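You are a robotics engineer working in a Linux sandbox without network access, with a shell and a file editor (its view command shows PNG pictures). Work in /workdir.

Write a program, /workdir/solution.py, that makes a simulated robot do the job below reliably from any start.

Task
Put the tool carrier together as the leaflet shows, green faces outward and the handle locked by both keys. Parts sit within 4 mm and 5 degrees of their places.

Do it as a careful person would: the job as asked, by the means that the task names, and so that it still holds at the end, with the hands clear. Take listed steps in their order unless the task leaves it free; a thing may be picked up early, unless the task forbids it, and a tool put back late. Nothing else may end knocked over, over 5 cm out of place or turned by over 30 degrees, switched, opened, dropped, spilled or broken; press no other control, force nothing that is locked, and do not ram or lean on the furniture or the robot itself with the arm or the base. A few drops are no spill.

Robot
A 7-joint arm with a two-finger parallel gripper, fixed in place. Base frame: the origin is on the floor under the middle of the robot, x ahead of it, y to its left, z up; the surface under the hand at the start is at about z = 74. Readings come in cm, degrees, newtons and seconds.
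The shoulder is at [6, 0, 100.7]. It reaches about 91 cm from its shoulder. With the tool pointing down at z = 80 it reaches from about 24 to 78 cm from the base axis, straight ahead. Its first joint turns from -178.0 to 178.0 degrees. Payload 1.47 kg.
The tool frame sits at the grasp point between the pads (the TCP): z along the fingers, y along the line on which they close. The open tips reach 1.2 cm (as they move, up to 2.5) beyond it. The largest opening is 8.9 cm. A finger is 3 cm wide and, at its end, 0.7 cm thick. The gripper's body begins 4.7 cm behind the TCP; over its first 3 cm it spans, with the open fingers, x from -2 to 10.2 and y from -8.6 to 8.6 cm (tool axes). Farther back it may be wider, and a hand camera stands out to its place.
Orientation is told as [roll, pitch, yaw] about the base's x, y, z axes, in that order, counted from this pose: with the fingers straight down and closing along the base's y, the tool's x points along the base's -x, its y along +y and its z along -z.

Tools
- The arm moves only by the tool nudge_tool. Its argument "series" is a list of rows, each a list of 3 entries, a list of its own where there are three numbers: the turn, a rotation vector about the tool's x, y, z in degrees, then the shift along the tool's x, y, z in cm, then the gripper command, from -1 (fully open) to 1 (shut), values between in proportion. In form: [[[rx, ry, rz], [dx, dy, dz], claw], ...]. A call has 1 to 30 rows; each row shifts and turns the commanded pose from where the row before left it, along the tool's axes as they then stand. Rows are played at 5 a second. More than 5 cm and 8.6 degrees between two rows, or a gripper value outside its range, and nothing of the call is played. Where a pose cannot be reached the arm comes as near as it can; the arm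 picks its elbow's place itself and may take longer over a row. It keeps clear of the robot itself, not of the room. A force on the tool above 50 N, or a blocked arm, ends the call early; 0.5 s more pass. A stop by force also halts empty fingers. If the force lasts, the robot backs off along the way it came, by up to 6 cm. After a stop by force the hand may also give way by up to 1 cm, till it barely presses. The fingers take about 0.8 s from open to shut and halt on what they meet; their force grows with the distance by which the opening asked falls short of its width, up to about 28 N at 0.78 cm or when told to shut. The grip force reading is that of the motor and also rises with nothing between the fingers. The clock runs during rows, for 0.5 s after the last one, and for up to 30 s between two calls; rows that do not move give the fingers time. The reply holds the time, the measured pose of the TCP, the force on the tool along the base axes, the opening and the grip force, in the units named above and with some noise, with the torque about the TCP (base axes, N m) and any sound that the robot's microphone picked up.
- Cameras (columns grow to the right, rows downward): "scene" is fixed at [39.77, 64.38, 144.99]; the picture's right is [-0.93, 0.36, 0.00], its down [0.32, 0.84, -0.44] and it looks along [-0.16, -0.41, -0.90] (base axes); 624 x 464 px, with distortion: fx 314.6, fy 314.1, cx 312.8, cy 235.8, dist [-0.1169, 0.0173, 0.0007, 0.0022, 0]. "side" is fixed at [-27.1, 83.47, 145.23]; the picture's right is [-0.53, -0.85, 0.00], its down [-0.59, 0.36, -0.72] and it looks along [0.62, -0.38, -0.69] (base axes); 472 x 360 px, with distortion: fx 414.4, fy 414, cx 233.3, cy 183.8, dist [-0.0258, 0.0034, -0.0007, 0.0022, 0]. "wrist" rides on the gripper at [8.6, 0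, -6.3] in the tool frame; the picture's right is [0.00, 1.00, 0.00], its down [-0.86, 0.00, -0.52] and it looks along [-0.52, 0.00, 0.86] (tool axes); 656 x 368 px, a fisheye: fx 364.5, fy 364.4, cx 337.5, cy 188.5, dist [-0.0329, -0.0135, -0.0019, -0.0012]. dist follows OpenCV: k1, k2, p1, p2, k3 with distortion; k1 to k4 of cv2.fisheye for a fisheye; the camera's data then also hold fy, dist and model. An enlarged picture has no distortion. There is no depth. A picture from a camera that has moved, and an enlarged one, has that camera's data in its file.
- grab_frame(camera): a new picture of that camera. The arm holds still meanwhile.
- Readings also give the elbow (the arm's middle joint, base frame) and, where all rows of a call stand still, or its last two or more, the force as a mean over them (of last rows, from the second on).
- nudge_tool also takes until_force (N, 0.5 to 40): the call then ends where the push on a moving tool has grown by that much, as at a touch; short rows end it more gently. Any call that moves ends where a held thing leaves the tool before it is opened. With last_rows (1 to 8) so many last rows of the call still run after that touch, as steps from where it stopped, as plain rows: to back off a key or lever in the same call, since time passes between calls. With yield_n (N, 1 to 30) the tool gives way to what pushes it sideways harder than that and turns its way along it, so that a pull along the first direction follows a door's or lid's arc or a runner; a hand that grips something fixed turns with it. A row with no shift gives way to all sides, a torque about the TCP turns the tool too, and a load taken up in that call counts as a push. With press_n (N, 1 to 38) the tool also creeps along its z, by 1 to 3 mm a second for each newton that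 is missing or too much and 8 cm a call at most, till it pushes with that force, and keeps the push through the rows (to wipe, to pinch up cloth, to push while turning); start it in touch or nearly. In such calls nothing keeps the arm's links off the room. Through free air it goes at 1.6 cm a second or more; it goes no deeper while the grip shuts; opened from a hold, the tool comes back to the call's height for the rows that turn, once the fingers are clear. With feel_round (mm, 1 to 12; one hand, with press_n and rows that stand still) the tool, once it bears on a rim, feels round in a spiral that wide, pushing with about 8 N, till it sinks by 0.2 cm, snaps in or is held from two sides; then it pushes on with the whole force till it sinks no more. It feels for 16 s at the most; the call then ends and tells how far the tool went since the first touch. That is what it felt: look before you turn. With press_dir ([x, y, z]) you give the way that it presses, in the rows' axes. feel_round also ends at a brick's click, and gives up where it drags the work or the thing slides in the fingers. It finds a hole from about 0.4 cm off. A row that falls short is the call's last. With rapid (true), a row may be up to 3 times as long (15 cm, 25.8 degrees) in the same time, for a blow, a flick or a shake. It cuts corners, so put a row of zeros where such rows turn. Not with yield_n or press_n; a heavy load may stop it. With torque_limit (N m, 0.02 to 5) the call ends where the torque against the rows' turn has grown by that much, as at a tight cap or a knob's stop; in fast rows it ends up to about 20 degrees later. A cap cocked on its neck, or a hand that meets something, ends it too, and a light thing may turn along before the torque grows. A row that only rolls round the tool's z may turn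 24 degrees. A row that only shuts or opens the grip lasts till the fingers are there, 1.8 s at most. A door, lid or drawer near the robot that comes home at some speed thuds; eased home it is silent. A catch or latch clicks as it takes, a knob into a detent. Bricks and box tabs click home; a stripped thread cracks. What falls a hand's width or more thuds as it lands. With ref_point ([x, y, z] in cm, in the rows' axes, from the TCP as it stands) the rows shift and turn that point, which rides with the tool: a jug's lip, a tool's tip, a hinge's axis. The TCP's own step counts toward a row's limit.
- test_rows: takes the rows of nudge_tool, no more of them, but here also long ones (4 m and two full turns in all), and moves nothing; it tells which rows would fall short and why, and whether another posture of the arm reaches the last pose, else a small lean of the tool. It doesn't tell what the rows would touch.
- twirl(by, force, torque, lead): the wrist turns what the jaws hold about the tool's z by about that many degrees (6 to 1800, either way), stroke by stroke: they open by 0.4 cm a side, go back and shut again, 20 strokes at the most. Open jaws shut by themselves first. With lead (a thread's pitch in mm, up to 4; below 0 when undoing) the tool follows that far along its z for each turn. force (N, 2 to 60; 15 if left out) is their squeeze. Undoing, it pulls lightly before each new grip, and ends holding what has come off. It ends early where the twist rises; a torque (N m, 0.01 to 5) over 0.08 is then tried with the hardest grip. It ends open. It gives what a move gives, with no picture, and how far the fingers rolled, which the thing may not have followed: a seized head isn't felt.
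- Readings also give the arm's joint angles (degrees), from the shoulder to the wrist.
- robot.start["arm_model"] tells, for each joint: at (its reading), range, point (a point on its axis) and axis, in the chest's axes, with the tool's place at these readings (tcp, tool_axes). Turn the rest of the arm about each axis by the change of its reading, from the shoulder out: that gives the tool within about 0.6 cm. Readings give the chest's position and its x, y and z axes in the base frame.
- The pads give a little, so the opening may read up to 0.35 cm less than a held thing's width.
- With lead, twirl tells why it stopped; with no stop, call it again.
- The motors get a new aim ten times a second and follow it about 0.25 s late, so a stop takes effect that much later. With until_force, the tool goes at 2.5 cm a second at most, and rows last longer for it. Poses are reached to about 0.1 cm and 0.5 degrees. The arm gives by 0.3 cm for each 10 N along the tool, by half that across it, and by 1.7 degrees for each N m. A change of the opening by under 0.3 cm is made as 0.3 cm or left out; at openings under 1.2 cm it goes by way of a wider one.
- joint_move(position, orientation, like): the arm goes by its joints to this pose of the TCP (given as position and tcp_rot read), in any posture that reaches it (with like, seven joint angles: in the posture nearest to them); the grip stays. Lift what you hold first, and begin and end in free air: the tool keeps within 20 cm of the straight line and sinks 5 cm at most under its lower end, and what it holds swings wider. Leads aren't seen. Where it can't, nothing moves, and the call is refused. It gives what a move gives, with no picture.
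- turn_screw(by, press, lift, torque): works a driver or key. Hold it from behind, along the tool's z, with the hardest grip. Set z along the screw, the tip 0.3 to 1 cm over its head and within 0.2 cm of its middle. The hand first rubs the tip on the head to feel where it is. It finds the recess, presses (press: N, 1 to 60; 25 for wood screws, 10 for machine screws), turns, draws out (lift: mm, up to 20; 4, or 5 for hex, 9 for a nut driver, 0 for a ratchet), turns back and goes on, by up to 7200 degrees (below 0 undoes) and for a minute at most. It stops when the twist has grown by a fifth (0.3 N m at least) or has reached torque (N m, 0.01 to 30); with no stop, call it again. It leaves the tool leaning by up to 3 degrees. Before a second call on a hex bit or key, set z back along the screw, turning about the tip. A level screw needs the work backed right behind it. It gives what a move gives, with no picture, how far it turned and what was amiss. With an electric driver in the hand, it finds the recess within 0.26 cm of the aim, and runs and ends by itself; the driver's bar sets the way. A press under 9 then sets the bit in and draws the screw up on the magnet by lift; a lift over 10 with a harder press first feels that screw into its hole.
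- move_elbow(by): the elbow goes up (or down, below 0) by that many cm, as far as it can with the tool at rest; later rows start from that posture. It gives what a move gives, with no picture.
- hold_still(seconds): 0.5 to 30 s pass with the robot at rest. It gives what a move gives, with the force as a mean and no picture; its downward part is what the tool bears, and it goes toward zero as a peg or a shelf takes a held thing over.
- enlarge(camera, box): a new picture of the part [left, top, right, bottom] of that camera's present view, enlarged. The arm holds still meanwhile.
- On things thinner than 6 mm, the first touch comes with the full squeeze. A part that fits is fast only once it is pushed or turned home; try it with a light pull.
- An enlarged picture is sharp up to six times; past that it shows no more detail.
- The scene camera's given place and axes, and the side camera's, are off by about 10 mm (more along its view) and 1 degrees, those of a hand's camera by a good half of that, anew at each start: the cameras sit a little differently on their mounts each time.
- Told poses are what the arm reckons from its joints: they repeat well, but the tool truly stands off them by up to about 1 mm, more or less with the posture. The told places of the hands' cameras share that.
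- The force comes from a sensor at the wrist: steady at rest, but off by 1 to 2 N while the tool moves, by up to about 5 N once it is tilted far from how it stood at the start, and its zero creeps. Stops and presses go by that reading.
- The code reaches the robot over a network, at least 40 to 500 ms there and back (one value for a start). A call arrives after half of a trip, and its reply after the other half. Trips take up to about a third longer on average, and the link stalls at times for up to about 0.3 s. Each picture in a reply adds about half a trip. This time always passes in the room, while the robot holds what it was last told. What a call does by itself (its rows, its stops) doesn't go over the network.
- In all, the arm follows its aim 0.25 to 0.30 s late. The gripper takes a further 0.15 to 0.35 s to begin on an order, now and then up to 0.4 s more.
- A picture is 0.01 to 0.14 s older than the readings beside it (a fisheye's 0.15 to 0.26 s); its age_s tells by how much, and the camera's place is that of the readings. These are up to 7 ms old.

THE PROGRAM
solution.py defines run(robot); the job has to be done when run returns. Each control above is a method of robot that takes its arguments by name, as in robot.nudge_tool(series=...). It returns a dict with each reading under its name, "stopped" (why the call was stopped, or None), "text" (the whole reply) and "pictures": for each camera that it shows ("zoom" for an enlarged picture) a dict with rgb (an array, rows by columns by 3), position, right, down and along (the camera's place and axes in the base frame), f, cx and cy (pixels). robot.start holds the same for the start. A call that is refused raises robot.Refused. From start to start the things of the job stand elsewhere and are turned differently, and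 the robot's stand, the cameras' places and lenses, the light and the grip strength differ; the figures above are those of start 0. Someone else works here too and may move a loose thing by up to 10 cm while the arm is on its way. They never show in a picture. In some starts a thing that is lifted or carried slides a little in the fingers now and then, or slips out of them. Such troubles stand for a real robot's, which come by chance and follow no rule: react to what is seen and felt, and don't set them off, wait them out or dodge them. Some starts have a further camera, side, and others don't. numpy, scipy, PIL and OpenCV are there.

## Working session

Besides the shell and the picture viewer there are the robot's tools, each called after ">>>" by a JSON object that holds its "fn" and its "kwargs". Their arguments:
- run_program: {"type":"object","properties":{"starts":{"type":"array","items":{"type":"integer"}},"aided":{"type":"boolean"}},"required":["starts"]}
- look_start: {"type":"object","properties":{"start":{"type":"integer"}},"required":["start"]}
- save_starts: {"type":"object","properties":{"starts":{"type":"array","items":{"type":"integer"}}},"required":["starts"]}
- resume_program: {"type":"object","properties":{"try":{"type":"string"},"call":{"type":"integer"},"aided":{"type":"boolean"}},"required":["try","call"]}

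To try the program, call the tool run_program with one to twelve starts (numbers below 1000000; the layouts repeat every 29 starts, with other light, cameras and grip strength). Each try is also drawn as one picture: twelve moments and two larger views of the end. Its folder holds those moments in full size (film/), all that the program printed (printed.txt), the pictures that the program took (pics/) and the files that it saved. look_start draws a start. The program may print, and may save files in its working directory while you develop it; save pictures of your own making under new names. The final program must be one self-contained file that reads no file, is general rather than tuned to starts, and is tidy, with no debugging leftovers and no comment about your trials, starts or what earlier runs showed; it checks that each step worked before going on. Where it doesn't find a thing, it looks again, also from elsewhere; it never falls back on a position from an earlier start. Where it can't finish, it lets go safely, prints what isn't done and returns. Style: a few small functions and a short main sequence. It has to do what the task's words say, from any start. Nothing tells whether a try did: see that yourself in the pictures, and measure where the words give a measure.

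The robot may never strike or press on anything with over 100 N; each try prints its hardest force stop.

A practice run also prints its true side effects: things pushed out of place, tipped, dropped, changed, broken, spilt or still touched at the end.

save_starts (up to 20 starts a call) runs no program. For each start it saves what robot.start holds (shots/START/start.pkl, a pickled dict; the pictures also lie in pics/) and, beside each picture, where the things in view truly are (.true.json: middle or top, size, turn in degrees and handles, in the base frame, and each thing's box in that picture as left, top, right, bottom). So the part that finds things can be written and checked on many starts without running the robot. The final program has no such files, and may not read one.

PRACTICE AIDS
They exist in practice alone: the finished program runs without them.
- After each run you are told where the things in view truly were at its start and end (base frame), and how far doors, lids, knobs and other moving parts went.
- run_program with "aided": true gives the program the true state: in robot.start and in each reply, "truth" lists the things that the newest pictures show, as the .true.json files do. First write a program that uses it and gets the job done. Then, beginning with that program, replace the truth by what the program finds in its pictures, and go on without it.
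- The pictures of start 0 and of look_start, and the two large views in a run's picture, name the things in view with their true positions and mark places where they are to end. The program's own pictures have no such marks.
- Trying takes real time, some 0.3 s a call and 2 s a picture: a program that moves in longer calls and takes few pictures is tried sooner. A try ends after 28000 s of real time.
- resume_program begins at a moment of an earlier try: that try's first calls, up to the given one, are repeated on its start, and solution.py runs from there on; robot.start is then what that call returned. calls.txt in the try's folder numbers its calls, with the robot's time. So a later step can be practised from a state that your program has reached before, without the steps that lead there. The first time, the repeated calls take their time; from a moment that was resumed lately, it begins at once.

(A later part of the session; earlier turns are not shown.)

```bash
cd /workdir; sed -n 305,402p src/60_work.py; cat dev/t_key.py; cat src/hooks_dev.py
```

```text
def spare_place(bench):
    """Where the held part can wait: a key in the stand, anything else on the table."""
    part = bench.held.at(bench.taken_from)
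    if part.shape is KEY and upright(part.pose):
        holes = [p.pose @ flip for p in stand_contents(bench.parts) if p.shape is KEY for flip in (SAME, REVERSED)]
        return min(holes, key=lambda hole: gap(hole, part.pose) @ np.array([1, 0.02]))
    place = parking(bench, part, bench.grip)[0]
    return part.pose if place is None else place


def free_hand(bench):
    """Puts a held part aside, or else down where it is, and takes the hand away."""
    with suppress(Exception):
        withdraw(bench)
        if bench.held:
            set_down(bench, spare_place(bench))
    with suppress(Exception):
        if bench.held:
            bench.arm.go(shift(z=TABLE - bench.held.cloud()[:, 2].min() - 1) @ bench.arm.pose, 0.4, until_force=3)
            let_go(bench, 5)
        bench.rise()


def push(bench, part):
    """Pushes a part that cannot be gripped aside with the shut fingers."""
    arm = bench.arm
    tool, way = choose_push(part, [p for p in bench.movable() if p is not part], bench.fixed(), bench.bare)
    if tool is None:
        raise Trouble(f"the {part.name} cannot be got at")
    note("push", part.name, tool[:3, 3], way, polar(tool))
    above = shift(z=part.cloud()[:, 2].max() - tool[2, 3] + 6)
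    bench.travel(within_reach(above @ tool), 0)
    if not arm.go(tool, 0.4, until_force=4):
        arm.go(shift(*way) @ tool, 0.3, until_force=6)
    note("  pushed", arm.pose[:3, 3], arm.force)
    part.pose = shift(*(arm.pose - tool)[:2, 3]) @ part.pose
    arm.go(shift(*-0.7 * unit(way)) @ arm.pose, rest=0)
    arm.go(within_reach(above @ arm.pose), 1)
    raise bench.lose(part, "had to be pushed free")


def tidy(bench, part, waiting=()):
    """One move towards having a part stand free: it is parked, or else what hems it in is, or else it is dragged."""
    hemming = lying_on(part, bench.movable())
    if not hemming:
        place, grip = parking(bench, part)
        if grip:
            pick(bench, part, grip)
            return set_down(bench, place)
        hemming = blocking(part, bench.movable(), bench.fixed())
    note("hemmed", part.name, [p.name for p in hemming])
    for other in hemming:
        if other not in waiting:
            return tidy(bench, other, (*waiting, part))
    push(bench, part)


def fetch(bench, parts, place, tips=None):
    """Lifts the handiest of these parts so that it can go to the place, after turning and freeing it if need be."""
    parts = in_the_way(carrier_frame(bench), parts) or parts
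    for _ in range(10):
        options = []
        for part in parts:
            if (upright(part.pose) or part.shape is KEY) and not lying_on(part, bench.movable()):
                ways = [way for way in ways_to_take(part, place, bench.points(part), tips) if way.cost < 10]
                options.append((best_grip(part, place, bench.points(part), ways), part))
        grip, part = min(options, key=lambda option: option[0].cost, default=(None, None))
        if grip and grip.cost < (np.inf if upright(part.pose) else 10):
            pick(bench, part, grip)
            return part
        tidy(bench, min(parts, key=lambda p: len(lying_on(p, bench.movable())) - abs(upward(p.pose)[0]) / 2))
    raise Trouble(f"the {parts[0].name} cannot be got at")


def survey(bench, angles=((-35, 10), (35, 28))):
    """Measures each part of the carrier from these rolls and pitches of the hand; gives the views."""
    spot = carrier_frame(bench)[:3, 3] + [0, 0, 5]
    views = [bench.view_of(spot, roll, pitch, 31) for roll, pitch in angles]
    before = [p.pose for p in bench.built]  # dev
    refit(bench.built, carrier_frame(bench), AS_ONE, [2.4, 1.6, 0, 0, 0, 6], views, bench.parts)
    settle([([p], p.pose, PLAY[p.shape]) for p in bench.built], views, bench.parts)
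    note_inspect(bench, views, before)  # dev
    snapshot(bench, "inspect")
    return views


def sits_right(bench, views):
    """Whether the views show the latest part down in its seat."""
    part = bench.built[-1]
    if part.shape is not END:
        refit([part], shift(*part.middle()) @ turn(z=heading(part.pose[:, 0])), np.array(PLAY[part.shape]),
              [0, 0.8, 0.8, 0, 4, 0], views, bench.parts, drift=0.6, margin=30 if part.shape is SLAT else 7)
    return likeness(part, views, bench.parts) > 0.4 and seated(bench, len(bench.built) - 1, part)


def inspect(bench):
    """Checks the latest part; if that seems amiss, it looks again from elsewhere."""
from ld import *
b,d=bench_from('../runs/058_start63/stateT4.pkl')
key=b.loose('key')[0]; place=seat(b,12); pts=b.points(key)
print(key.pose, place, sep='\n')
ways=ways_to_take(key,place,pts)
for w in ways[:14]:
    print('take %.2f'%w.cost, 'lean %.0f %.0f'%(lean_of(key.pose,w.pose),lean_of(place,w.pose)), w.pose[:3,3], polar(key.pose@w.pose), 'room',hand_room(key.pose@w.pose,w.opening,pts), 'low',apply(key.pose@w.pose, gripper(round(w.opening,1)).corners)[:, 2].min())
    for f in (SAME,REVERSED):
        T=place@f@w.pose; g=gripper(round(w.thickness+.5,1))
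        worst=min(((g.distances(apply(inv(T),p.cloud())).min(),p.name,g.distances(apply(inv(T),p.cloud())).min(0).argmin()) for p in b.built))
        print('      put %.2f'%strain(T,w.thickness+.5,pts,.7), polar(T), 'spare %.1f'%spare_reach(T), worst)
import pickle, time, traceback, os
SHAPES = dict(END=END, SLAT=SLAT, SIDE=SIDE, DIVIDER=DIVIDER, HOLDER=HOLDER, BAR=BAR, KEY=KEY, STAND=STAND)
class Enough(BaseException): pass
class Counted:
    def __init__(s, robot): s.r, s.calls, s.pics, s.start, s.log, s.Refused, s.truth = robot, 0, 0, robot.start, [], robot.Refused, []
    def __getattr__(s, k):
        def f(**a):
            rep = getattr(s.r, k)(**a); s.calls += 1
            s.log.append((k, a, {x: y for x, y in rep.items() if x != 'pictures'}))
            if rep.get('truth'): s.truth = rep['truth']
            if rep.get('stopped'): note('   STOP', s.calls, rep['stopped'][:90])
            if 'sound' in rep['text'] or 'hear' in rep['text']: note('   SOUND', s.calls, rep['text'][-200:])
            return rep
        return f
def dump(bench):
    ix = lambda p: None if p is None else bench.parts.index(p)
    return dict(mount=bench.mount, parts=[(p.name, [k for k, v in SHAPES.items() if v is p.shape][0], p.pose) for p in bench.parts],
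                built=[ix(p) for p in bench.built], site=bench.site, held=ix(bench.held), in_hand=bench.in_hand, grip=bench.grip and tuple(bench.grip),
                lost=[(p.name, [k for k, v in SHAPES.items() if v is p.shape][0], p.pose) for p in bench.lost], taken_from=bench.taken_from, as_taken=bench.as_taken, width=bench.arm.width, calls=bench.arm.robot.calls, tool=bench.arm.pose)
def load(bench, d):
    bench.parts = [Part(n, SHAPES[k], T) for n, k, T in d['parts']]
    bench.built = [bench.parts[k] for k in d['built']]
    bench.held = None if d['held'] is None else bench.parts[d['held']]
    for k in ('mount', 'site', 'in_hand', 'clutter', 'bare', 'grip', 'taken_from', 'as_taken'): setattr(bench, k, d.get(k))
    bench.grip = Grip(*bench.grip) if isinstance(bench.grip, tuple) else None
    bench.lost = [Part(n, SHAPES[k], T) for n, k, T in d.get('lost', [])]; bench.backdrop = Backdrop((), d.get('ever_bare', d.get('bare', np.zeros(1)) > 0))
    bench.arm.width = d['width']; bench.arm.robot.calls = d['calls'] - 1
N, LAST = [0, 0, 0, 0], []
def pack(v): return dict(jpg=cv2.imencode('.jpg', v.rgb, [1, 97, cv2.IMWRITE_JPEG_SAMPLING_FACTOR, 0x111111])[1], f=v.focus, c=v.centre, told=v.told, opening=v.opening)
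def keep_view(bench, v): LAST[:] = LAST[-1:] + [(v, dump(bench))]
def keep_tour(bench, views):
    N[1] += 1; note('tour', N[1], 'call', bench.arm.robot.calls)
    pickle.dump(dict(dump(bench), views=[pack(v) for v in views]), open('tour%d.pkl' % N[1], 'wb'))
def keep_close(bench, views):
    pickle.dump(dict(views=[pack(v) for v in views], lost=[(p.name, p.pose) for p in bench.lost], ever_bare=bench.backdrop.bare), open('close%d.pkl' % N[1], 'wb'))
def note_stock(bench):
    tr = bench.arm.robot.truth; pickle.dump(tr, open('truth%d.pkl' % N[1], 'wb'))
    note('mount', untwist(bench.mount), len(bench.parts), 'missing', [NAMES[s] for s in missing(bench.parts)])
    for p in bench.loose():
        ts = [t for t in tr if p.name.split()[-1] in t['name'].split()[-1]]
        tilt = np.degrees(np.arccos(np.clip(p.pose[2, 2], -1, 1)))
        t = min(ts, key=lambda t: norm(p.middle() - t['centre'])) if ts else dict(centre=p.middle(), tilt=tilt)
        e = norm(p.middle() - t['centre'])
        if p.shape is not STAND and (e > 0.3 or tilt > 2 or t['tilt'] > 2): note('  STOCK', p.name, p.middle(), p.pose[2, :3], 'err', e, 'tilt', tilt, t['tilt'])
    flush()
def flush(): open('log.txt', 'w').write('\n'.join(LOG) + '\n')
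def snapshot(bench, what):
    v, pre = LAST[-1]; N[0] += 1
    LOG[-1] += ' #%d' % N[0]
    truth = bench.arm.robot.truth
    if what == 'measure' and truth:
        h = bench.held; t = min(truth, key=lambda t: norm(h.middle() - t['centre']))
        c = h.cloud(); R = turn(z=heading(bench.arm.pose[:, 1]) - 90)[:3, :3]
        note('   truth', t['name'], (t['centre'] - h.middle()) @ R, 'tilt', t['tilt'], 'z', np.array(t['foot_top_z']) - [c[:, 2].min(), c[:, 2].max()])
    flush()
    pickle.dump(dict(dump(bench), what=what, pre=pre, truth=truth, other=pack(LAST[0][0]) if what == 'inspect' else None, **pack(v)), open('snap%03d.pkl' % N[0], 'wb'))
def note_inspect(bench, views, before):
    for k, (p, b) in enumerate(zip(bench.built, before)):
        place = carrier_frame(bench) @ STEPS[k][1]
        off = min((untwist(inv(place) @ p.pose @ f) for f in (SAME, REVERSED)), key=lambda v: abs(v[5]))
        note('  inspect' if k == len(before) - 1 else '   also', p.name, likeness(p, views, bench.parts), 'moved', untwist(inv(b) @ p.pose), 'off', off)
def save(bench, tag=None):
    tag = tag or len(bench.built)
    if not os.path.exists('state%s.pkl' % tag): pickle.dump(dict(dump(bench), clutter=bench.clutter, bare=bench.bare, ever_bare=bench.backdrop.bare), open('state%s.pkl' % tag, 'wb'))
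    note('== state', tag, 'call', bench.arm.robot.calls, 'time', bench.arm.reply['time'], 'cpu', round(time.process_time()))
    if tag == UNTIL: raise Enough()
def troubled(bench, trouble):
    if not isinstance(trouble, Trouble): note('BUG', traceback.format_exc()[-1200:])
    N[2] += 1; note('TROUBLE', len(bench.built), str(trouble)[:80]); save(bench, 'T%d' % N[2]); flush()
    if N[2] >= MAX_TROUBLES: raise Enough()
real_travel, DROPPED = Bench.travel, []
def dropping_travel(bench, goal, width=None):
    part, arm = bench.held, bench.arm
    if part and part.name in DROPS and part.name not in DROPPED and upright(bench.taken_from):
        DROPPED.append(part.name)
        poses = [p for leg in route(arm.pose, goal, arm.opening, bench.points(), part) for p in leg + [leg[-1]] * 2]
        k = np.random.default_rng().integers(0, max(1, min(14, int(DROP_SHARE * len(poses)) - 3)))
        poses = [arm.aim] + poses[:k + 4]
        steps = [untwist(inv(a) @ b) for a, b in zip(poses, poses[1:])]
        claw = 1 - 2 * (bench.grip.thickness + 0.4) / FULL_OPEN
        arm.read(arm.robot.nudge_tool(series=[[v[3:].tolist(), v[:3].tolist(), 1.0 if i < k else float(claw)] for i, v in enumerate(steps)]))
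        arm.aim = arm.pose; arm.jaws(bench.grip.thickness + 1); arm.go(shift(z=3) @ arm.pose); arm.jaws(0)
        note('DEVDROP', part.name, k, arm.pose[:3, 3]); bench.moved()
    real_travel(bench, goal, width)
Bench.travel = dropping_travel
def unpack(p, mount):
    T = p['told']
    return View(dict(rgb=cv2.imdecode(p['jpg'], 1), f=p['f'], cx=p['c'][0], cy=p['c'][1], position=T[:3, 3], right=T[:3, 0], down=T[:3, 1], along=T[:3, 2]), p['opening'], mount)
def first_views(f):
    import glob
    start = os.path.dirname(f).split('_')[-1]
    for g in sorted(glob.glob('/workdir/runs/*_%s/state0.pkl' % start), reverse=True):
        if 'resume' not in open(g.replace('state0.pkl', 'log.txt')).read()[:3000]: break
    d, s = pickle.load(open(g.replace('state0', 'tour1'), 'rb')), pickle.load(open(g, 'rb'))
    views = tuple(unpack(v, s['mount']) for v in d['views'])
    for v in views:
        for n, k, T in s['parts']: v.blank(SHAPES[k].pieces, T, 0.4)
    return views
real_stock, real_run = take_stock, run
def take_stock(bench, stagger):
    global RESUME
    stagger += bool(RESUME) or N[3] > 0; N[3] += bool(RESUME)
    if RESUME:
        import glob
        f = min(glob.glob('/workdir/runs/%s/state%s.pkl' % RESUME), key=lambda f: sum(gap(pickle.load(open(f, 'rb'))['tool'], bench.arm.pose)))
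        note('resume', f); load(bench, pickle.load(open(f, 'rb'))); RESUME = None
        bench.backdrop = bench.backdrop._replace(views=first_views(f))
        if 'stateT' not in f: return
        free_hand(bench)
    real_stock(bench, stagger)
def run(robot):
    robot = Counted(robot)
    try: real_run(robot)
    except Enough: pass
    except Exception:
        note(traceback.format_exc()[-900:]); print(LOG[-1][-150:])
    flush(); pickle.dump(robot.log, open('calls.pkl', 'wb'))
```

```bash
cd /workdir; cat src/30_arm.py; grep -n "^def \|^class " src/40_see.py; cat dev/ld.py
```

```text
# ---------------------------------------------------------------- the arm

def wrist_joint(tool):
    """Where the joint before the last lies: behind the hand and towards the shoulder."""
    axis = tool[:3, 2]
    behind = tool[:3, 3] - 24.7 * axis
    return behind + 7.6 * unit(np.cross(axis, np.cross(SHOULDER - behind, axis)))


def spare_reach(tool):
    """How much farther the arm could stretch, or fold, with the tool at this pose."""
    wrist = wrist_joint(tool) - SHOULDER
    return min(64.9 - norm(wrist), norm(wrist[:2]) - 16, norm(tool[:2, 3] - SHOULDER[:2]) - 21)


def polar(tool):
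    """Bearing, radius, height, roll of the last joint and lean of a tool pose."""
    offset = tool[:3, 3] - SHOULDER
    bearing = heading(offset)
    axis = (turn(z=-bearing) @ tool)[:3, 2]
    lean = unit(np.cross([0, 0, -1], axis)) * np.degrees(np.arccos(np.clip(-axis[2], -1, 1)))
    roll = heading((turn(*-lean) @ turn(z=-bearing) @ tool)[:3, 0])
    return np.array([bearing, norm(offset[:2]), tool[2, 3], roll, *lean[:2]])


def unpolar(v):
    return around(*v[:3]) @ turn(*v[4:]) @ turn(z=v[3] + 180) @ DOWN


def aimed(spot, roll, pitch, height):
    """The tool pose at which the camera looks at a spot from this far above it."""
    tool = turn(z=heading(spot - SHOULDER) + roll + 180) @ DOWN @ turn(y=pitch)
    camera = tool @ CAMERA
    return shift(*(spot - camera[:3, 3] + camera[:3, 2] * height / camera[2, 2])) @ tool


def line(start, goal, step=3.5):
    """Poses on the straight way to goal, a row apart."""
    distance, angle = gap(start, goal)
    n = max(1, int(np.ceil(max(distance / step, angle / min(8.0, 4 * step)))))
    v = untwist(inv(start) @ goal)
    return [start @ twist(v * k / n) for k in range(1, n + 1)]


def sweep(start, goal):
    """Poses on a straight way that turns the tool so that the last joint stays in its range."""
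    a, b = polar(start), polar(goal)

    def between(t):
        offset = start[:3, 3] * (1 - t) + goal[:3, 3] * t - SHOULDER
        return unpolar([heading(offset), max(norm(offset[:2]), min(a[1], b[1], 42)), *(a + (b - a) * t)[2:]])

    steps = np.array([gap(between(k / 8), between((k + 1) / 8)) for k in range(8)])
    n = max(1, int(np.ceil(8 * (steps / [4.0, 7.5]).max())))
    return [between(k / n) for k in range(1, n + 1)]


class Arm:
    """Plays poses as rows and keeps the latest readings."""

    def __init__(self, robot):
        self.robot = robot
        self.width = FULL_OPEN
        self.read(robot.start)
        self.aim = self.pose

    def read(self, reply):
        self.reply = reply
        lean = Rotation.from_euler("xyz", reply["tcp_rot"], degrees=True).as_rotvec(degrees=True)
        self.pose = shift(*reply["position"]) @ turn(*lean) @ DOWN
        self.opening = reply["opening"]
        self.force = np.array(reply["ft_force"])
        return reply["stopped"]

    def play(self, poses, width=None, rest=1, **guard):
        """Runs through the poses; gives the reason if the robot stopped early."""
        self.width = self.width if width is None else width
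        claw = float(np.clip(1 - 2 * self.width / FULL_OPEN, -1, 1))
        poses = [self.aim] + list(poses)
        steps = [untwist(inv(a) @ b) for a, b in zip(poses, poses[1:])] + [np.zeros(6)] * rest
        rows = [[v[3:].tolist(), v[:3].tolist(), claw] for v in steps]
        for k in range(0, len(rows), 30):
            stopped = self.read(self.robot.nudge_tool(series=rows[k:k + 30], **guard))
            if stopped or "out of reach" in self.reply["text"]:
                break
        # The motors leave out the very smallest steps; asking for these again would only make them hunt.
        way, spin = untwist(inv(self.pose) @ poses[-1]).reshape(2, 3)
        self.aim = self.pose @ shift(*unit(way) * min(norm(way) / 2, 0.04)) @ turn(*unit(spin) * min(norm(spin), 0.28))
        return stopped

    def go(self, goal, step=3.5, **options):
        stopped = self.play(line(self.pose, goal, step), **options)
        note("   go", untwist(inv(goal) @ self.pose), self.force, stopped and stopped[:60] or "")
        return stopped

    def jaws(self, width):
        self.play([], width)

    def drift(self):
        """How far the upper arm has twisted; it does so by itself, above all with the hand near the shoulder."""
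        return abs(self.reply["joint angles"][2])

    def straighten(self):
        """Brings the arm by its joints into its plain posture. The hand must be well clear of things."""
        bearing, _, _, roll = polar(self.pose)[:4]
        for pose in (self.pose, unpolar([bearing, 50, 120, np.clip(roll, -150, 150), 0, 0])):
            angles = Rotation.from_matrix((pose @ DOWN)[:3, :3]).as_euler("xyz", degrees=True)
            with suppress(self.robot.Refused):
                self.read(self.robot.joint_move(position=pose[:3, 3].tolist(), orientation=angles.tolist(),
                                                like=[bearing, 20, 0, 90, 0, 70, -roll]))
                break
        self.aim = self.pose
        note("   elbow", self.reply["joint angles"], self.pose[:3, 3])

    def picture(self, width):
        """The middle of the wrist camera's view, this many pixels wide and free of distortion."""
        box = [337 - width // 2, 0, 337 + width // 2, 368]
        return self.robot.enlarge(camera="wrist", box=box)["pictures"]["zoom"]


14:def ramp(x, low, high):
18:def sample(image, pixels):
26:class View:
87:class Trace:
149:def traces(part, views, others, reach):
153:def displace(parts, frame, move):
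158:def snap(parts, frame, spans, views, others):
166:def weights(trace, offset, weight):
171:def settle(groups, views, others, reaches=(0.3, 0.18, 0.12)):
190:def evidence(parts, views, others):
196:def refit(parts, frame, slack, spans, views, others, drift=0.0, margin=15):
213:def edge_share(part, views, others):
219:def likeness(part, views, others):
234:def top_map(views, height):
254:def stencils(shape, views):
273:def likely_poses(shape, views, allowed):
294:def facing_views(part, views, count=5):
301:def detect(shape, count, views, known, allowed):
322:def voxels(points):
327:def unexplained(views, known, odds):
347:def fitness(shape, poses, colours, lines):
359:def stacked(turns, places):
365:def best_few(shape, poses, scores, count, each):
374:def tumbled_poses(shape, colours, lines, rng, count=150000):
397:def laid_level(part):
406:def in_backdrop(part, views, backdrop):
411:def polished(part, views, known, backdrop):
426:def hunt(shape, guesses, views, known, backdrop):
435:def overlap(a, b, share=0.03):
440:def matched_rays(views):
455:def triangulate(views, mount, i, j, a, b):
465:def mount_from_spots(views):
476:def mount_from_edges(views, parts, mount):
498:def surroundings(views, parts, spots):
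528:def thinned(points, spacing):
532:def confirmed(part, views, others, least=0.6):
540:def stand_contents(parts):
544:def missing(parts):
548:def find_standing(views, parts):
563:def askew_in_stand(parts):
570:def find_fallen(views, parts, lost, backdrop):
587:def turned_right(part, views, others, backdrop):
import sys,pickle; sys.path.insert(0,'/workdir')
from solution import *
import solution as S
class Dummy: pass
def bench_from(path):
    d=pickle.load(open(path,'rb'))
    b=Bench.__new__(Bench); b.arm=Dummy(); b.arm.robot=Dummy(); S.load(b,d); b.arm.pose=d['tool']; b.arm.opening=d['width']
    if b.clutter is None: b.clutter=np.zeros((0,3))
    return b,d
def unpack(p,mount):
    T=p['told']; rgb=cv2.imdecode(p['jpg'],1)
    return View(dict(rgb=rgb,f=p['f'],cx=p['c'][0],cy=p['c'][1],position=T[:3,3],right=T[:3,0],down=T[:3,1],along=T[:3,2]),p['opening'],mount)
np.set_printoptions(precision=2,suppress=True,linewidth=150)
```

```bash
cd /workdir; cat src/40_see.py | sed -n 1,300p
```

```text
# ---------------------------------------------------------------- seeing

ON_TABLE = np.array([1, 1, 0.02, 0.05, 0.05, 5.0])
HALF_VIEW = 29.0
CELL = 0.4
GRID = np.stack(np.meshgrid(np.arange(288) * CELL - 20, np.arange(400) * CELL - 60, indexing="ij"), -1)
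LEVELS = np.arange(0, 11, CELL)
ORIGIN = np.r_[GRID[0, 0], TABLE]

# What is not of the kit: the first views, with the parts left out, and the cells that have been seen bare.
Backdrop = namedtuple("Backdrop", "views bare")


def ramp(x, low, high):
    return np.clip((x - low) / (high - low), 0, 1)


def sample(image, pixels):
    """The image's values at the pixels; 0 outside of it."""
    flat = pixels.reshape(-1, 2).astype(np.float32)
    grid = np.resize(flat, (len(flat) // 1024 + 1, 1024, 2))
    values = cv2.remap(image, grid, None, cv2.INTER_LINEAR).reshape(-1, *image.shape[2:])
    return values[:len(flat)].reshape(*pixels.shape[:-1], *image.shape[2:])


class View:
    """A wrist picture with the camera's pose."""

    def __init__(self, picture, opening, mount):
        self.rgb, self.focus = picture["rgb"], picture["f"]
        self.centre = np.array([picture["cx"], picture["cy"]])
        axes = Rotation.from_matrix(np.stack([picture[k] for k in ("right", "down", "along")], 1))
        self.told = shift(*picture["position"]) @ turn(*axes.as_rotvec(degrees=True))
        self.tool = self.told @ inv(CAMERA)
        self.opening = opening
        rays = (np.indices(self.rgb.shape[:2])[::-1].transpose(1, 2, 0) - self.centre) / self.focus
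        self.framed = abs(unit(rays)[..., 1] * np.arctan(norm(rays, axis=2))) < np.radians(HALF_VIEW)
        self.smooth = cv2.GaussianBlur(np.sqrt(self.rgb.astype(np.float32)), (0, 0), 0.7)
        self.set_mount(mount)
        self.colours = (255 * self.colour_maps()).astype(np.uint8)

    def set_mount(self, mount):
        self.pose = self.told @ mount
        self.clear = self.framed.astype(np.float32)
        self.blank(gripper(round(self.opening, 1)).pieces[:8], self.tool, 0.1)

    def blank(self, pieces, pose, margin):
        """Leaves out what these convex pieces cover."""
        for piece in pieces:
            grown = piece + margin * np.sign(piece - piece.mean(0))
            outline = np.clip(self.pixels(apply(pose, grown)), -5000, 5000).astype(np.int32)
            cv2.fillConvexPoly(self.clear, cv2.convexHull(outline), 0)

    def colours_at(self, pixels):
        return sample(self.colours, pixels) / np.float32(255)

    def pixels(self, points):
        seen = apply(inv(self.pose), points)
        return seen[..., :2] / np.maximum(seen[..., 2:], 0.1) * self.focus + self.centre

    def colour_maps(self):
        """How much each pixel looks like wood, green paint, red wood, or any colour but grey."""
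        r, g, b = np.log(self.smooth.transpose(2, 0, 1) ** 2 + 4)
        red, yellow = r - g, g - b
        grey = (np.hypot(red, yellow) < 0.25) & (self.clear > 0)
        if grey.mean() > 0.05:
            red, yellow = red - np.median(red[grey]), yellow - np.median(yellow[grey])
        tint = ramp(np.hypot(red, yellow), 0.15, 0.33)
        hue = np.degrees(np.arctan2(yellow, red))
        wood = ramp(hue, 42, 52) * ramp(hue, 115, 100)
        green = ramp(hue % 360, 100, 115) * ramp(hue % 360, 230, 200)
        return np.dstack([wood, green, ramp(hue, 58, 48) * ramp(hue, 10, 25), np.ones_like(hue)]) * tint[..., None]

    def unhidden(self, points, parts):
        """Which points lie in the picture, behind neither a finger nor a part."""
        pixels = self.pixels(points)
        shown = (sample(self.clear, pixels) > 0.99) & (abs(pixels - 327.5).max(1) < 322)
        for part in parts:
            outline = self.pixels(apply(part.pose, part.shape.corners))
            near = shown & (pixels > outline.min(0)).all(1) & (pixels < outline.max(0)).all(1)
            if near.any():
                back = inv(part.pose)
                shown[near] = ~part.shape.hides(apply(back, points[near]), apply(back, self.pose[:3, 3]))
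        return shown


class Trace:
    """The edges that a part should show in a view, and the contrast found across them."""

    def __init__(self, part, view, others, reach):
        index = np.arange(0, len(part.shape.edges), int(np.clip(norm(part.middle() - view.pose[:3, 3]) / 9, 1, 4)))
        rows = part.shape.edges[index]
        sight = unit(apply(inv(part.pose), view.pose[:3, 3]) - rows[:, 0])
        facing = np.einsum("nkj,nj->nk", rows[:, 2:], sight)
        rim = facing.prod(1) < 0
        flatness = abs((rows[:, 2] * rows[:, 3]).sum(1))
        keep = (facing.max(1) > 0) & (rim | (flatness < 0.75)) & (norm(np.cross(rows[:, 1], sight), axis=1) > 0.25)
        keep[keep] = view.unhidden(apply(part.pose, rows[keep, 0]), [part] + [p for p in others if p is not part])
        rows, sight, self.rim, sharp = rows[keep], sight[keep], rim[keep], flatness[keep] < 0.5
        self.index, self.count = index[keep], len(rows)
        if not self.count:
            return
        out = unit(np.cross(rows[:, 1], sight))
        out *= np.sign((out * (rows[:, 2] + rows[:, 3])).sum(1, keepdims=True) + 1e-9)
        cut = abs(np.einsum("nkj,nj->nk", rows[:, 2:], out)).min(1) * part.shape.bevel * self.rim * sharp
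        points = rows[:, 0] - cut[:, None] * out
        self.pixels = view.pixels(apply(part.pose, points))
        way = unit(view.pixels(apply(part.pose, points + 0.01 * rows[:, 1])) - self.pixels)
        self.across = across = way[:, ::-1] * [1, -1]
        self.part, self.view, self.points = part, view, apply(part.pose, points)
        seen = apply(inv(view.pose), self.points)
        self.scale = view.focus / seen[:, 2]
        pull = np.c_[across, -(across * seen[:, :2]).sum(1) / seen[:, 2]] * self.scale[:, None]
        self.pull = pull @ view.pose[:3, :3].T
        self.reach = np.maximum(reach * self.scale, 2.5)
        self.offsets = np.arange(-np.ceil(self.reach.max()) - 2, np.ceil(self.reach.max()) + 2.1)
        strip = self.pixels[:, None] + across[:, None] * self.offsets[:, None]
        slope = np.gradient(sum(sample(view.smooth, strip + k * way[:, None]) for k in (-2, 0, 2)) / 3, axis=1)
        self.contrast = norm(slope - 0.55 * slope.mean(2, keepdims=True), axis=2)
        self.contrast *= abs(strip - 327.5).max(2) < 324

    def slopes(self, frame):
        """How many pixels each edge point moves as the part shifts and turns in this frame."""
        pull = self.pull @ frame[:3, :3]
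        return np.c_[pull, np.radians(np.cross(apply(inv(frame), self.points), pull))]

    def support(self, frame, moves):
        """For each small move of the part, how much contrast its edges would lie on."""
        wide = ndimage.maximum_filter1d(self.contrast, 1 + 2 * int(np.median(self.reach) / 12 + 0.5), axis=1)
        index = np.clip(np.rint(self.slopes(frame) @ moves.T - self.offsets[0]), 0, len(self.offsets) - 1).astype(int)
        return (0.5 + 0.5 * self.rim) @ np.take_along_axis(ramp(wide, 0.05, 0.4), index, 1)

    def nearest(self):
        """Distance in pixels to the likeliest edge in the picture, and its weight."""
        before, here, after = self.contrast[:, :-2], self.contrast[:, 1:-1], self.contrast[:, 2:]
        far = abs(self.offsets[1:-1]) / self.reach[:, None]
        score = np.minimum(here, 0.8) * np.exp(-1.4 * far ** 2) * ((here >= before) & (here > after) & (far <= 1))
        best = np.arange(self.count), score.argmax(1)
        bend = np.minimum(before[best] - 2 * here[best] + after[best], -1e-6)
        offset = self.offsets[1:-1][best[1]] + np.clip(0.5 * (before[best] - after[best]) / bend, -0.5, 0.5)
        return offset, ramp(here[best], 0.06, 0.3) * (score[best] > 0) * (0.4 + 0.6 * self.rim)

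    def hits(self):
        """How well each point lies on an edge in the picture."""
        offset, weight = self.nearest()
        return weight * (abs(offset) < 0.8 + 0.05 * self.scale)


def traces(part, views, others, reach):
    return [t for t in (Trace(part, view, others, reach) for view in views) if t.count > 5]


def displace(parts, frame, move):
    for part in parts:
        part.pose = frame @ twist(move) @ inv(frame) @ part.pose


def snap(parts, frame, spans, views, others):
    """Moves parts together to the best of a grid of poses; spans gives the range of each freedom of the frame."""
    moves = np.array(list(product(*[np.linspace(-s, s, 17) if s else [0] for s in spans])))
    reach = max(spans[:3]) + np.radians(max(spans[3:])) * parts[0].shape.size.max() / 2
    support = sum(t.support(frame, moves) for part in parts for t in traces(part, views, others, reach))
    displace(parts, frame, moves[np.argmax(support - 1e-6 * norm(moves, axis=1))])


def weights(trace, offset, weight):
    noise = 0.4 + 0.025 * trace.scale
    return weight / (1 + (offset / np.maximum(trace.reach / 4, noise)) ** 2) / noise ** 2 / 10


def settle(groups, views, others, reaches=(0.3, 0.18, 0.12)):
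    """Fits poses to the edges nearby. A group holds parts that move as one, a frame, and the slack in that frame."""
    slack = np.concatenate([group[2] for group in groups])
    moved = np.zeros(len(slack))
    for reach in reaches:
        found = [(np.hstack([t.slopes(frame) * (part in parts) for parts, frame, _ in groups]), t, *t.nearest())
                 for part in {p for group in groups for p in group[0]} for t in traces(part, views, others, reach)]
        move = np.zeros(len(slack))
        for _ in range(4):
            stiffness, force = np.diag(slack ** -2.0), -moved / slack ** 2
            for slopes, trace, offset, weight in found:
                weighted = slopes.T * weights(trace, offset - slopes @ move, weight)
                stiffness, force = stiffness + weighted @ slopes, force + weighted @ offset
            move = np.linalg.solve(stiffness, force)
        moved += move
        for (parts, frame, _), v in zip(groups, move.reshape(-1, 6)):
            displace(parts, frame, v)


def evidence(parts, views, others):
    """For each edge point in view: where it lies across its edge, how well it is borne out, and how much it counts."""
    return {(k, t.view, i): row for k, part in enumerate(parts) for t in traces(part, views, others, 0.2)
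            for i, *row in zip(t.index, t.pixels, t.across, t.hits(), 0.4 + 0.6 * t.rim)}


def refit(parts, frame, slack, spans, views, others, drift=0.0, margin=15):
    """Fits parts that move as one. A farther pose, sought about the drift, must beat the near one by so many edge points."""
    moved = [part.at(shift(z=drift) @ part.pose) for part in parts]
    scene = [part for part in others if part not in parts] + moved
    for share in (1, 0.3):
        snap(moved, frame, np.multiply(spans, share), views, scene)
    settle([(moved, frame, np.maximum(slack, np.divide(spans, 3)))], views, scene, (0.18, 0.12, 0.12))
    settle([(parts, frame, slack)], views, others)
    here, there = evidence(parts, views, others), evidence(moved, views, scene)
    alike = {p for p in here.keys() & there.keys() if abs((here[p][0] - there[p][0]) @ here[p][1]) < 2}
    (near, a), (far, b) = (np.sum([rows[p][2:] for p in rows.keys() - alike] + [[4, 8]], 0) for rows in (here, there))
    note("   refit", parts[0].name, near, a, far, b, untwist(inv(frame) @ moved[0].pose @ inv(parts[0].pose) @ frame), "TAKEN" * int((far / b - near / a) * min(a, b) > margin))
    if (far / b - near / a) * min(a, b) > margin:
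        for part, copy in zip(parts, moved):
            part.pose = copy.pose


def edge_share(part, views, others):
    """From 0 to 1: how well the pictures show the part's edges."""
    edges = traces(part, views, others, 0.2)
    return sum(t.hits().sum() for t in edges) / (30 + sum((0.4 + 0.6 * t.rim).sum() for t in edges))


def likeness(part, views, others):
    """The same for its edges and, where there is no glare, its colours."""
    points, normals = apply(part.pose, part.shape.skin[:, 0]), part.shape.skin[:, 1] @ part.pose[:3, :3].T
    right, total = 0, 0.5
    for view in views:
        shown = view.unhidden(points, [part] + [p for p in others if p is not part])
        pixels = view.pixels(points[shown])
        colours = view.colours_at(pixels)[np.arange(shown.sum()), part.shape.skin_colours[shown]]
        squarely = (normals[shown] * unit(view.pose[:3, 3] - points[shown])).sum(1) ** 2
        right += squarely @ np.maximum(colours, 0.7 * (sample(view.smooth, pixels).max(1) > 14.5))
        total += squarely.sum()
    return edge_share(part, views, others) * min(1.0, 1.8 * right / total)


@lru_cache(24)
def top_map(views, height):
    """Seen from above at this height: where all views show which colour, their lines, and how many see it."""
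    points = np.dstack([GRID, np.full(GRID.shape[:2], TABLE + height)]).astype(np.float32)
    colours, lines, count = np.zeros((*GRID.shape[:2], 4), np.float32), 0, 0
    least = np.full((2, *GRID.shape[:2]), 2, np.float32)
    for view in views:
        pixels = view.pixels(points)
        shown = sample(view.clear, pixels) > 0.99
        here = view.colours_at(pixels) * shown[..., None]
        along_x, along_y = np.gradient(sample(view.smooth, pixels), axis=(0, 1))
        doubled = -((along_x + 1j * along_y) ** 2).sum(2)
        lines = lines + shown * doubled / (abs(doubled) + 0.5)
        colours, count = colours + here, count + shown
        tint = np.where(shown, here[..., ANY], 2)
        least = np.minimum(least, [tint, np.maximum(least[0], tint)])
    filled = np.where(count > 2, 0.6 * least[0] + 0.4 * least[1], np.where(count > 0, least[0], 0.5))
    colours *= filled[..., None] / np.maximum(colours[..., ANY:], 0.5)
    return colours, (lines / np.maximum(count, 2)).astype(np.complex64), count


def stencils(shape, views):
    """Pairs of a map from above and of weighted points that should lie on it where the shape is."""
    steps = np.arange(-36, 37) * CELL
    for height in (0.7, 5.5, 10.5):
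        points = np.stack(np.meshgrid(steps, steps, [height], indexing="ij"), -1).reshape(-1, 3)
        cut = np.any([shape.distances(points + [0, 0, z]).min(1) < 0 for z in (0, 1)], 0)
        if cut.sum() > 20:
            ring = abs(ndimage.distance_transform_edt(~cut.reshape(len(steps), -1)).ravel() * CELL - 1.1) < 0.5
            colours = top_map(views, height)[0]
            tinted = np.minimum(colours[..., sorted(set(shape.colours))].sum(2), colours[..., ANY])
            yield tinted, points, 0.2 * (cut / cut.sum() - ring / ring.sum())
    points, ways = shape.edges[::4, 0], shape.edges[::4, 1]
    heights = np.round(points[:, 2] / 0.35) * 0.35
    weights = (abs(ways[:, 2]) < 0.15) * np.where(heights > 0.1, 1, 0.5)
    for height in sorted(set(heights), key=lambda h: -weights[heights == h].sum())[:4]:
        yield (top_map(views, height)[1], points,
               weights * (heights == height) / weights.sum() * (ways[:, 0] - 1j * ways[:, 1]) ** 2)


def likely_poses(shape, views, allowed):
    """The poses on the table at which the shape matches the maps from above, the best first."""
    yaws = np.arange(0, 360 if shape in LOPSIDED else 180, 3)
    size = GRID.shape[:2]
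    sheets = [(fft.fft2(image.astype(np.complex64)), points[weights != 0], weights[weights != 0])
              for image, points, weights in stencils(shape, views)]
    scores = []
    for yaw in yaws:
        total = 0
        for spectrum, points, weights in sheets:
            kernel = np.zeros(size, np.complex64)
            phase = np.exp(-2j * np.radians(yaw)) if np.iscomplexobj(weights) else 1
            np.add.at(kernel, tuple(np.rint(-apply(turn(z=yaw), points)[:, :2] / CELL).astype(int).T), weights * phase)
            total = total + spectrum * fft.fft2(kernel)
        scores.append(fft.ifft2(total).real * allowed)
    scores = np.array(scores)
    peaks = np.argwhere((scores == ndimage.maximum_filter(scores, 5, mode="wrap")) & (scores > 0.4 * scores.max()))
    peaks = sorted(peaks, key=lambda p: -scores[tuple(p)])[:200]
    return [shift(*GRID[i, j], TABLE) @ turn(z=yaws[k]) for k, i, j in peaks]


def facing_views(part, views, count=5):
    """The views that show most of the part, from nearby and in their middle."""
    points = part.cloud()[::10]
    return sorted(views, key=lambda v: norm(v.pixels(part.middle()) - v.centre) / v.focus - 2 * v.unhidden(points, []).mean()
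                  + norm(v.pose[:3, 3] - part.middle()) / 80)[:count]
```

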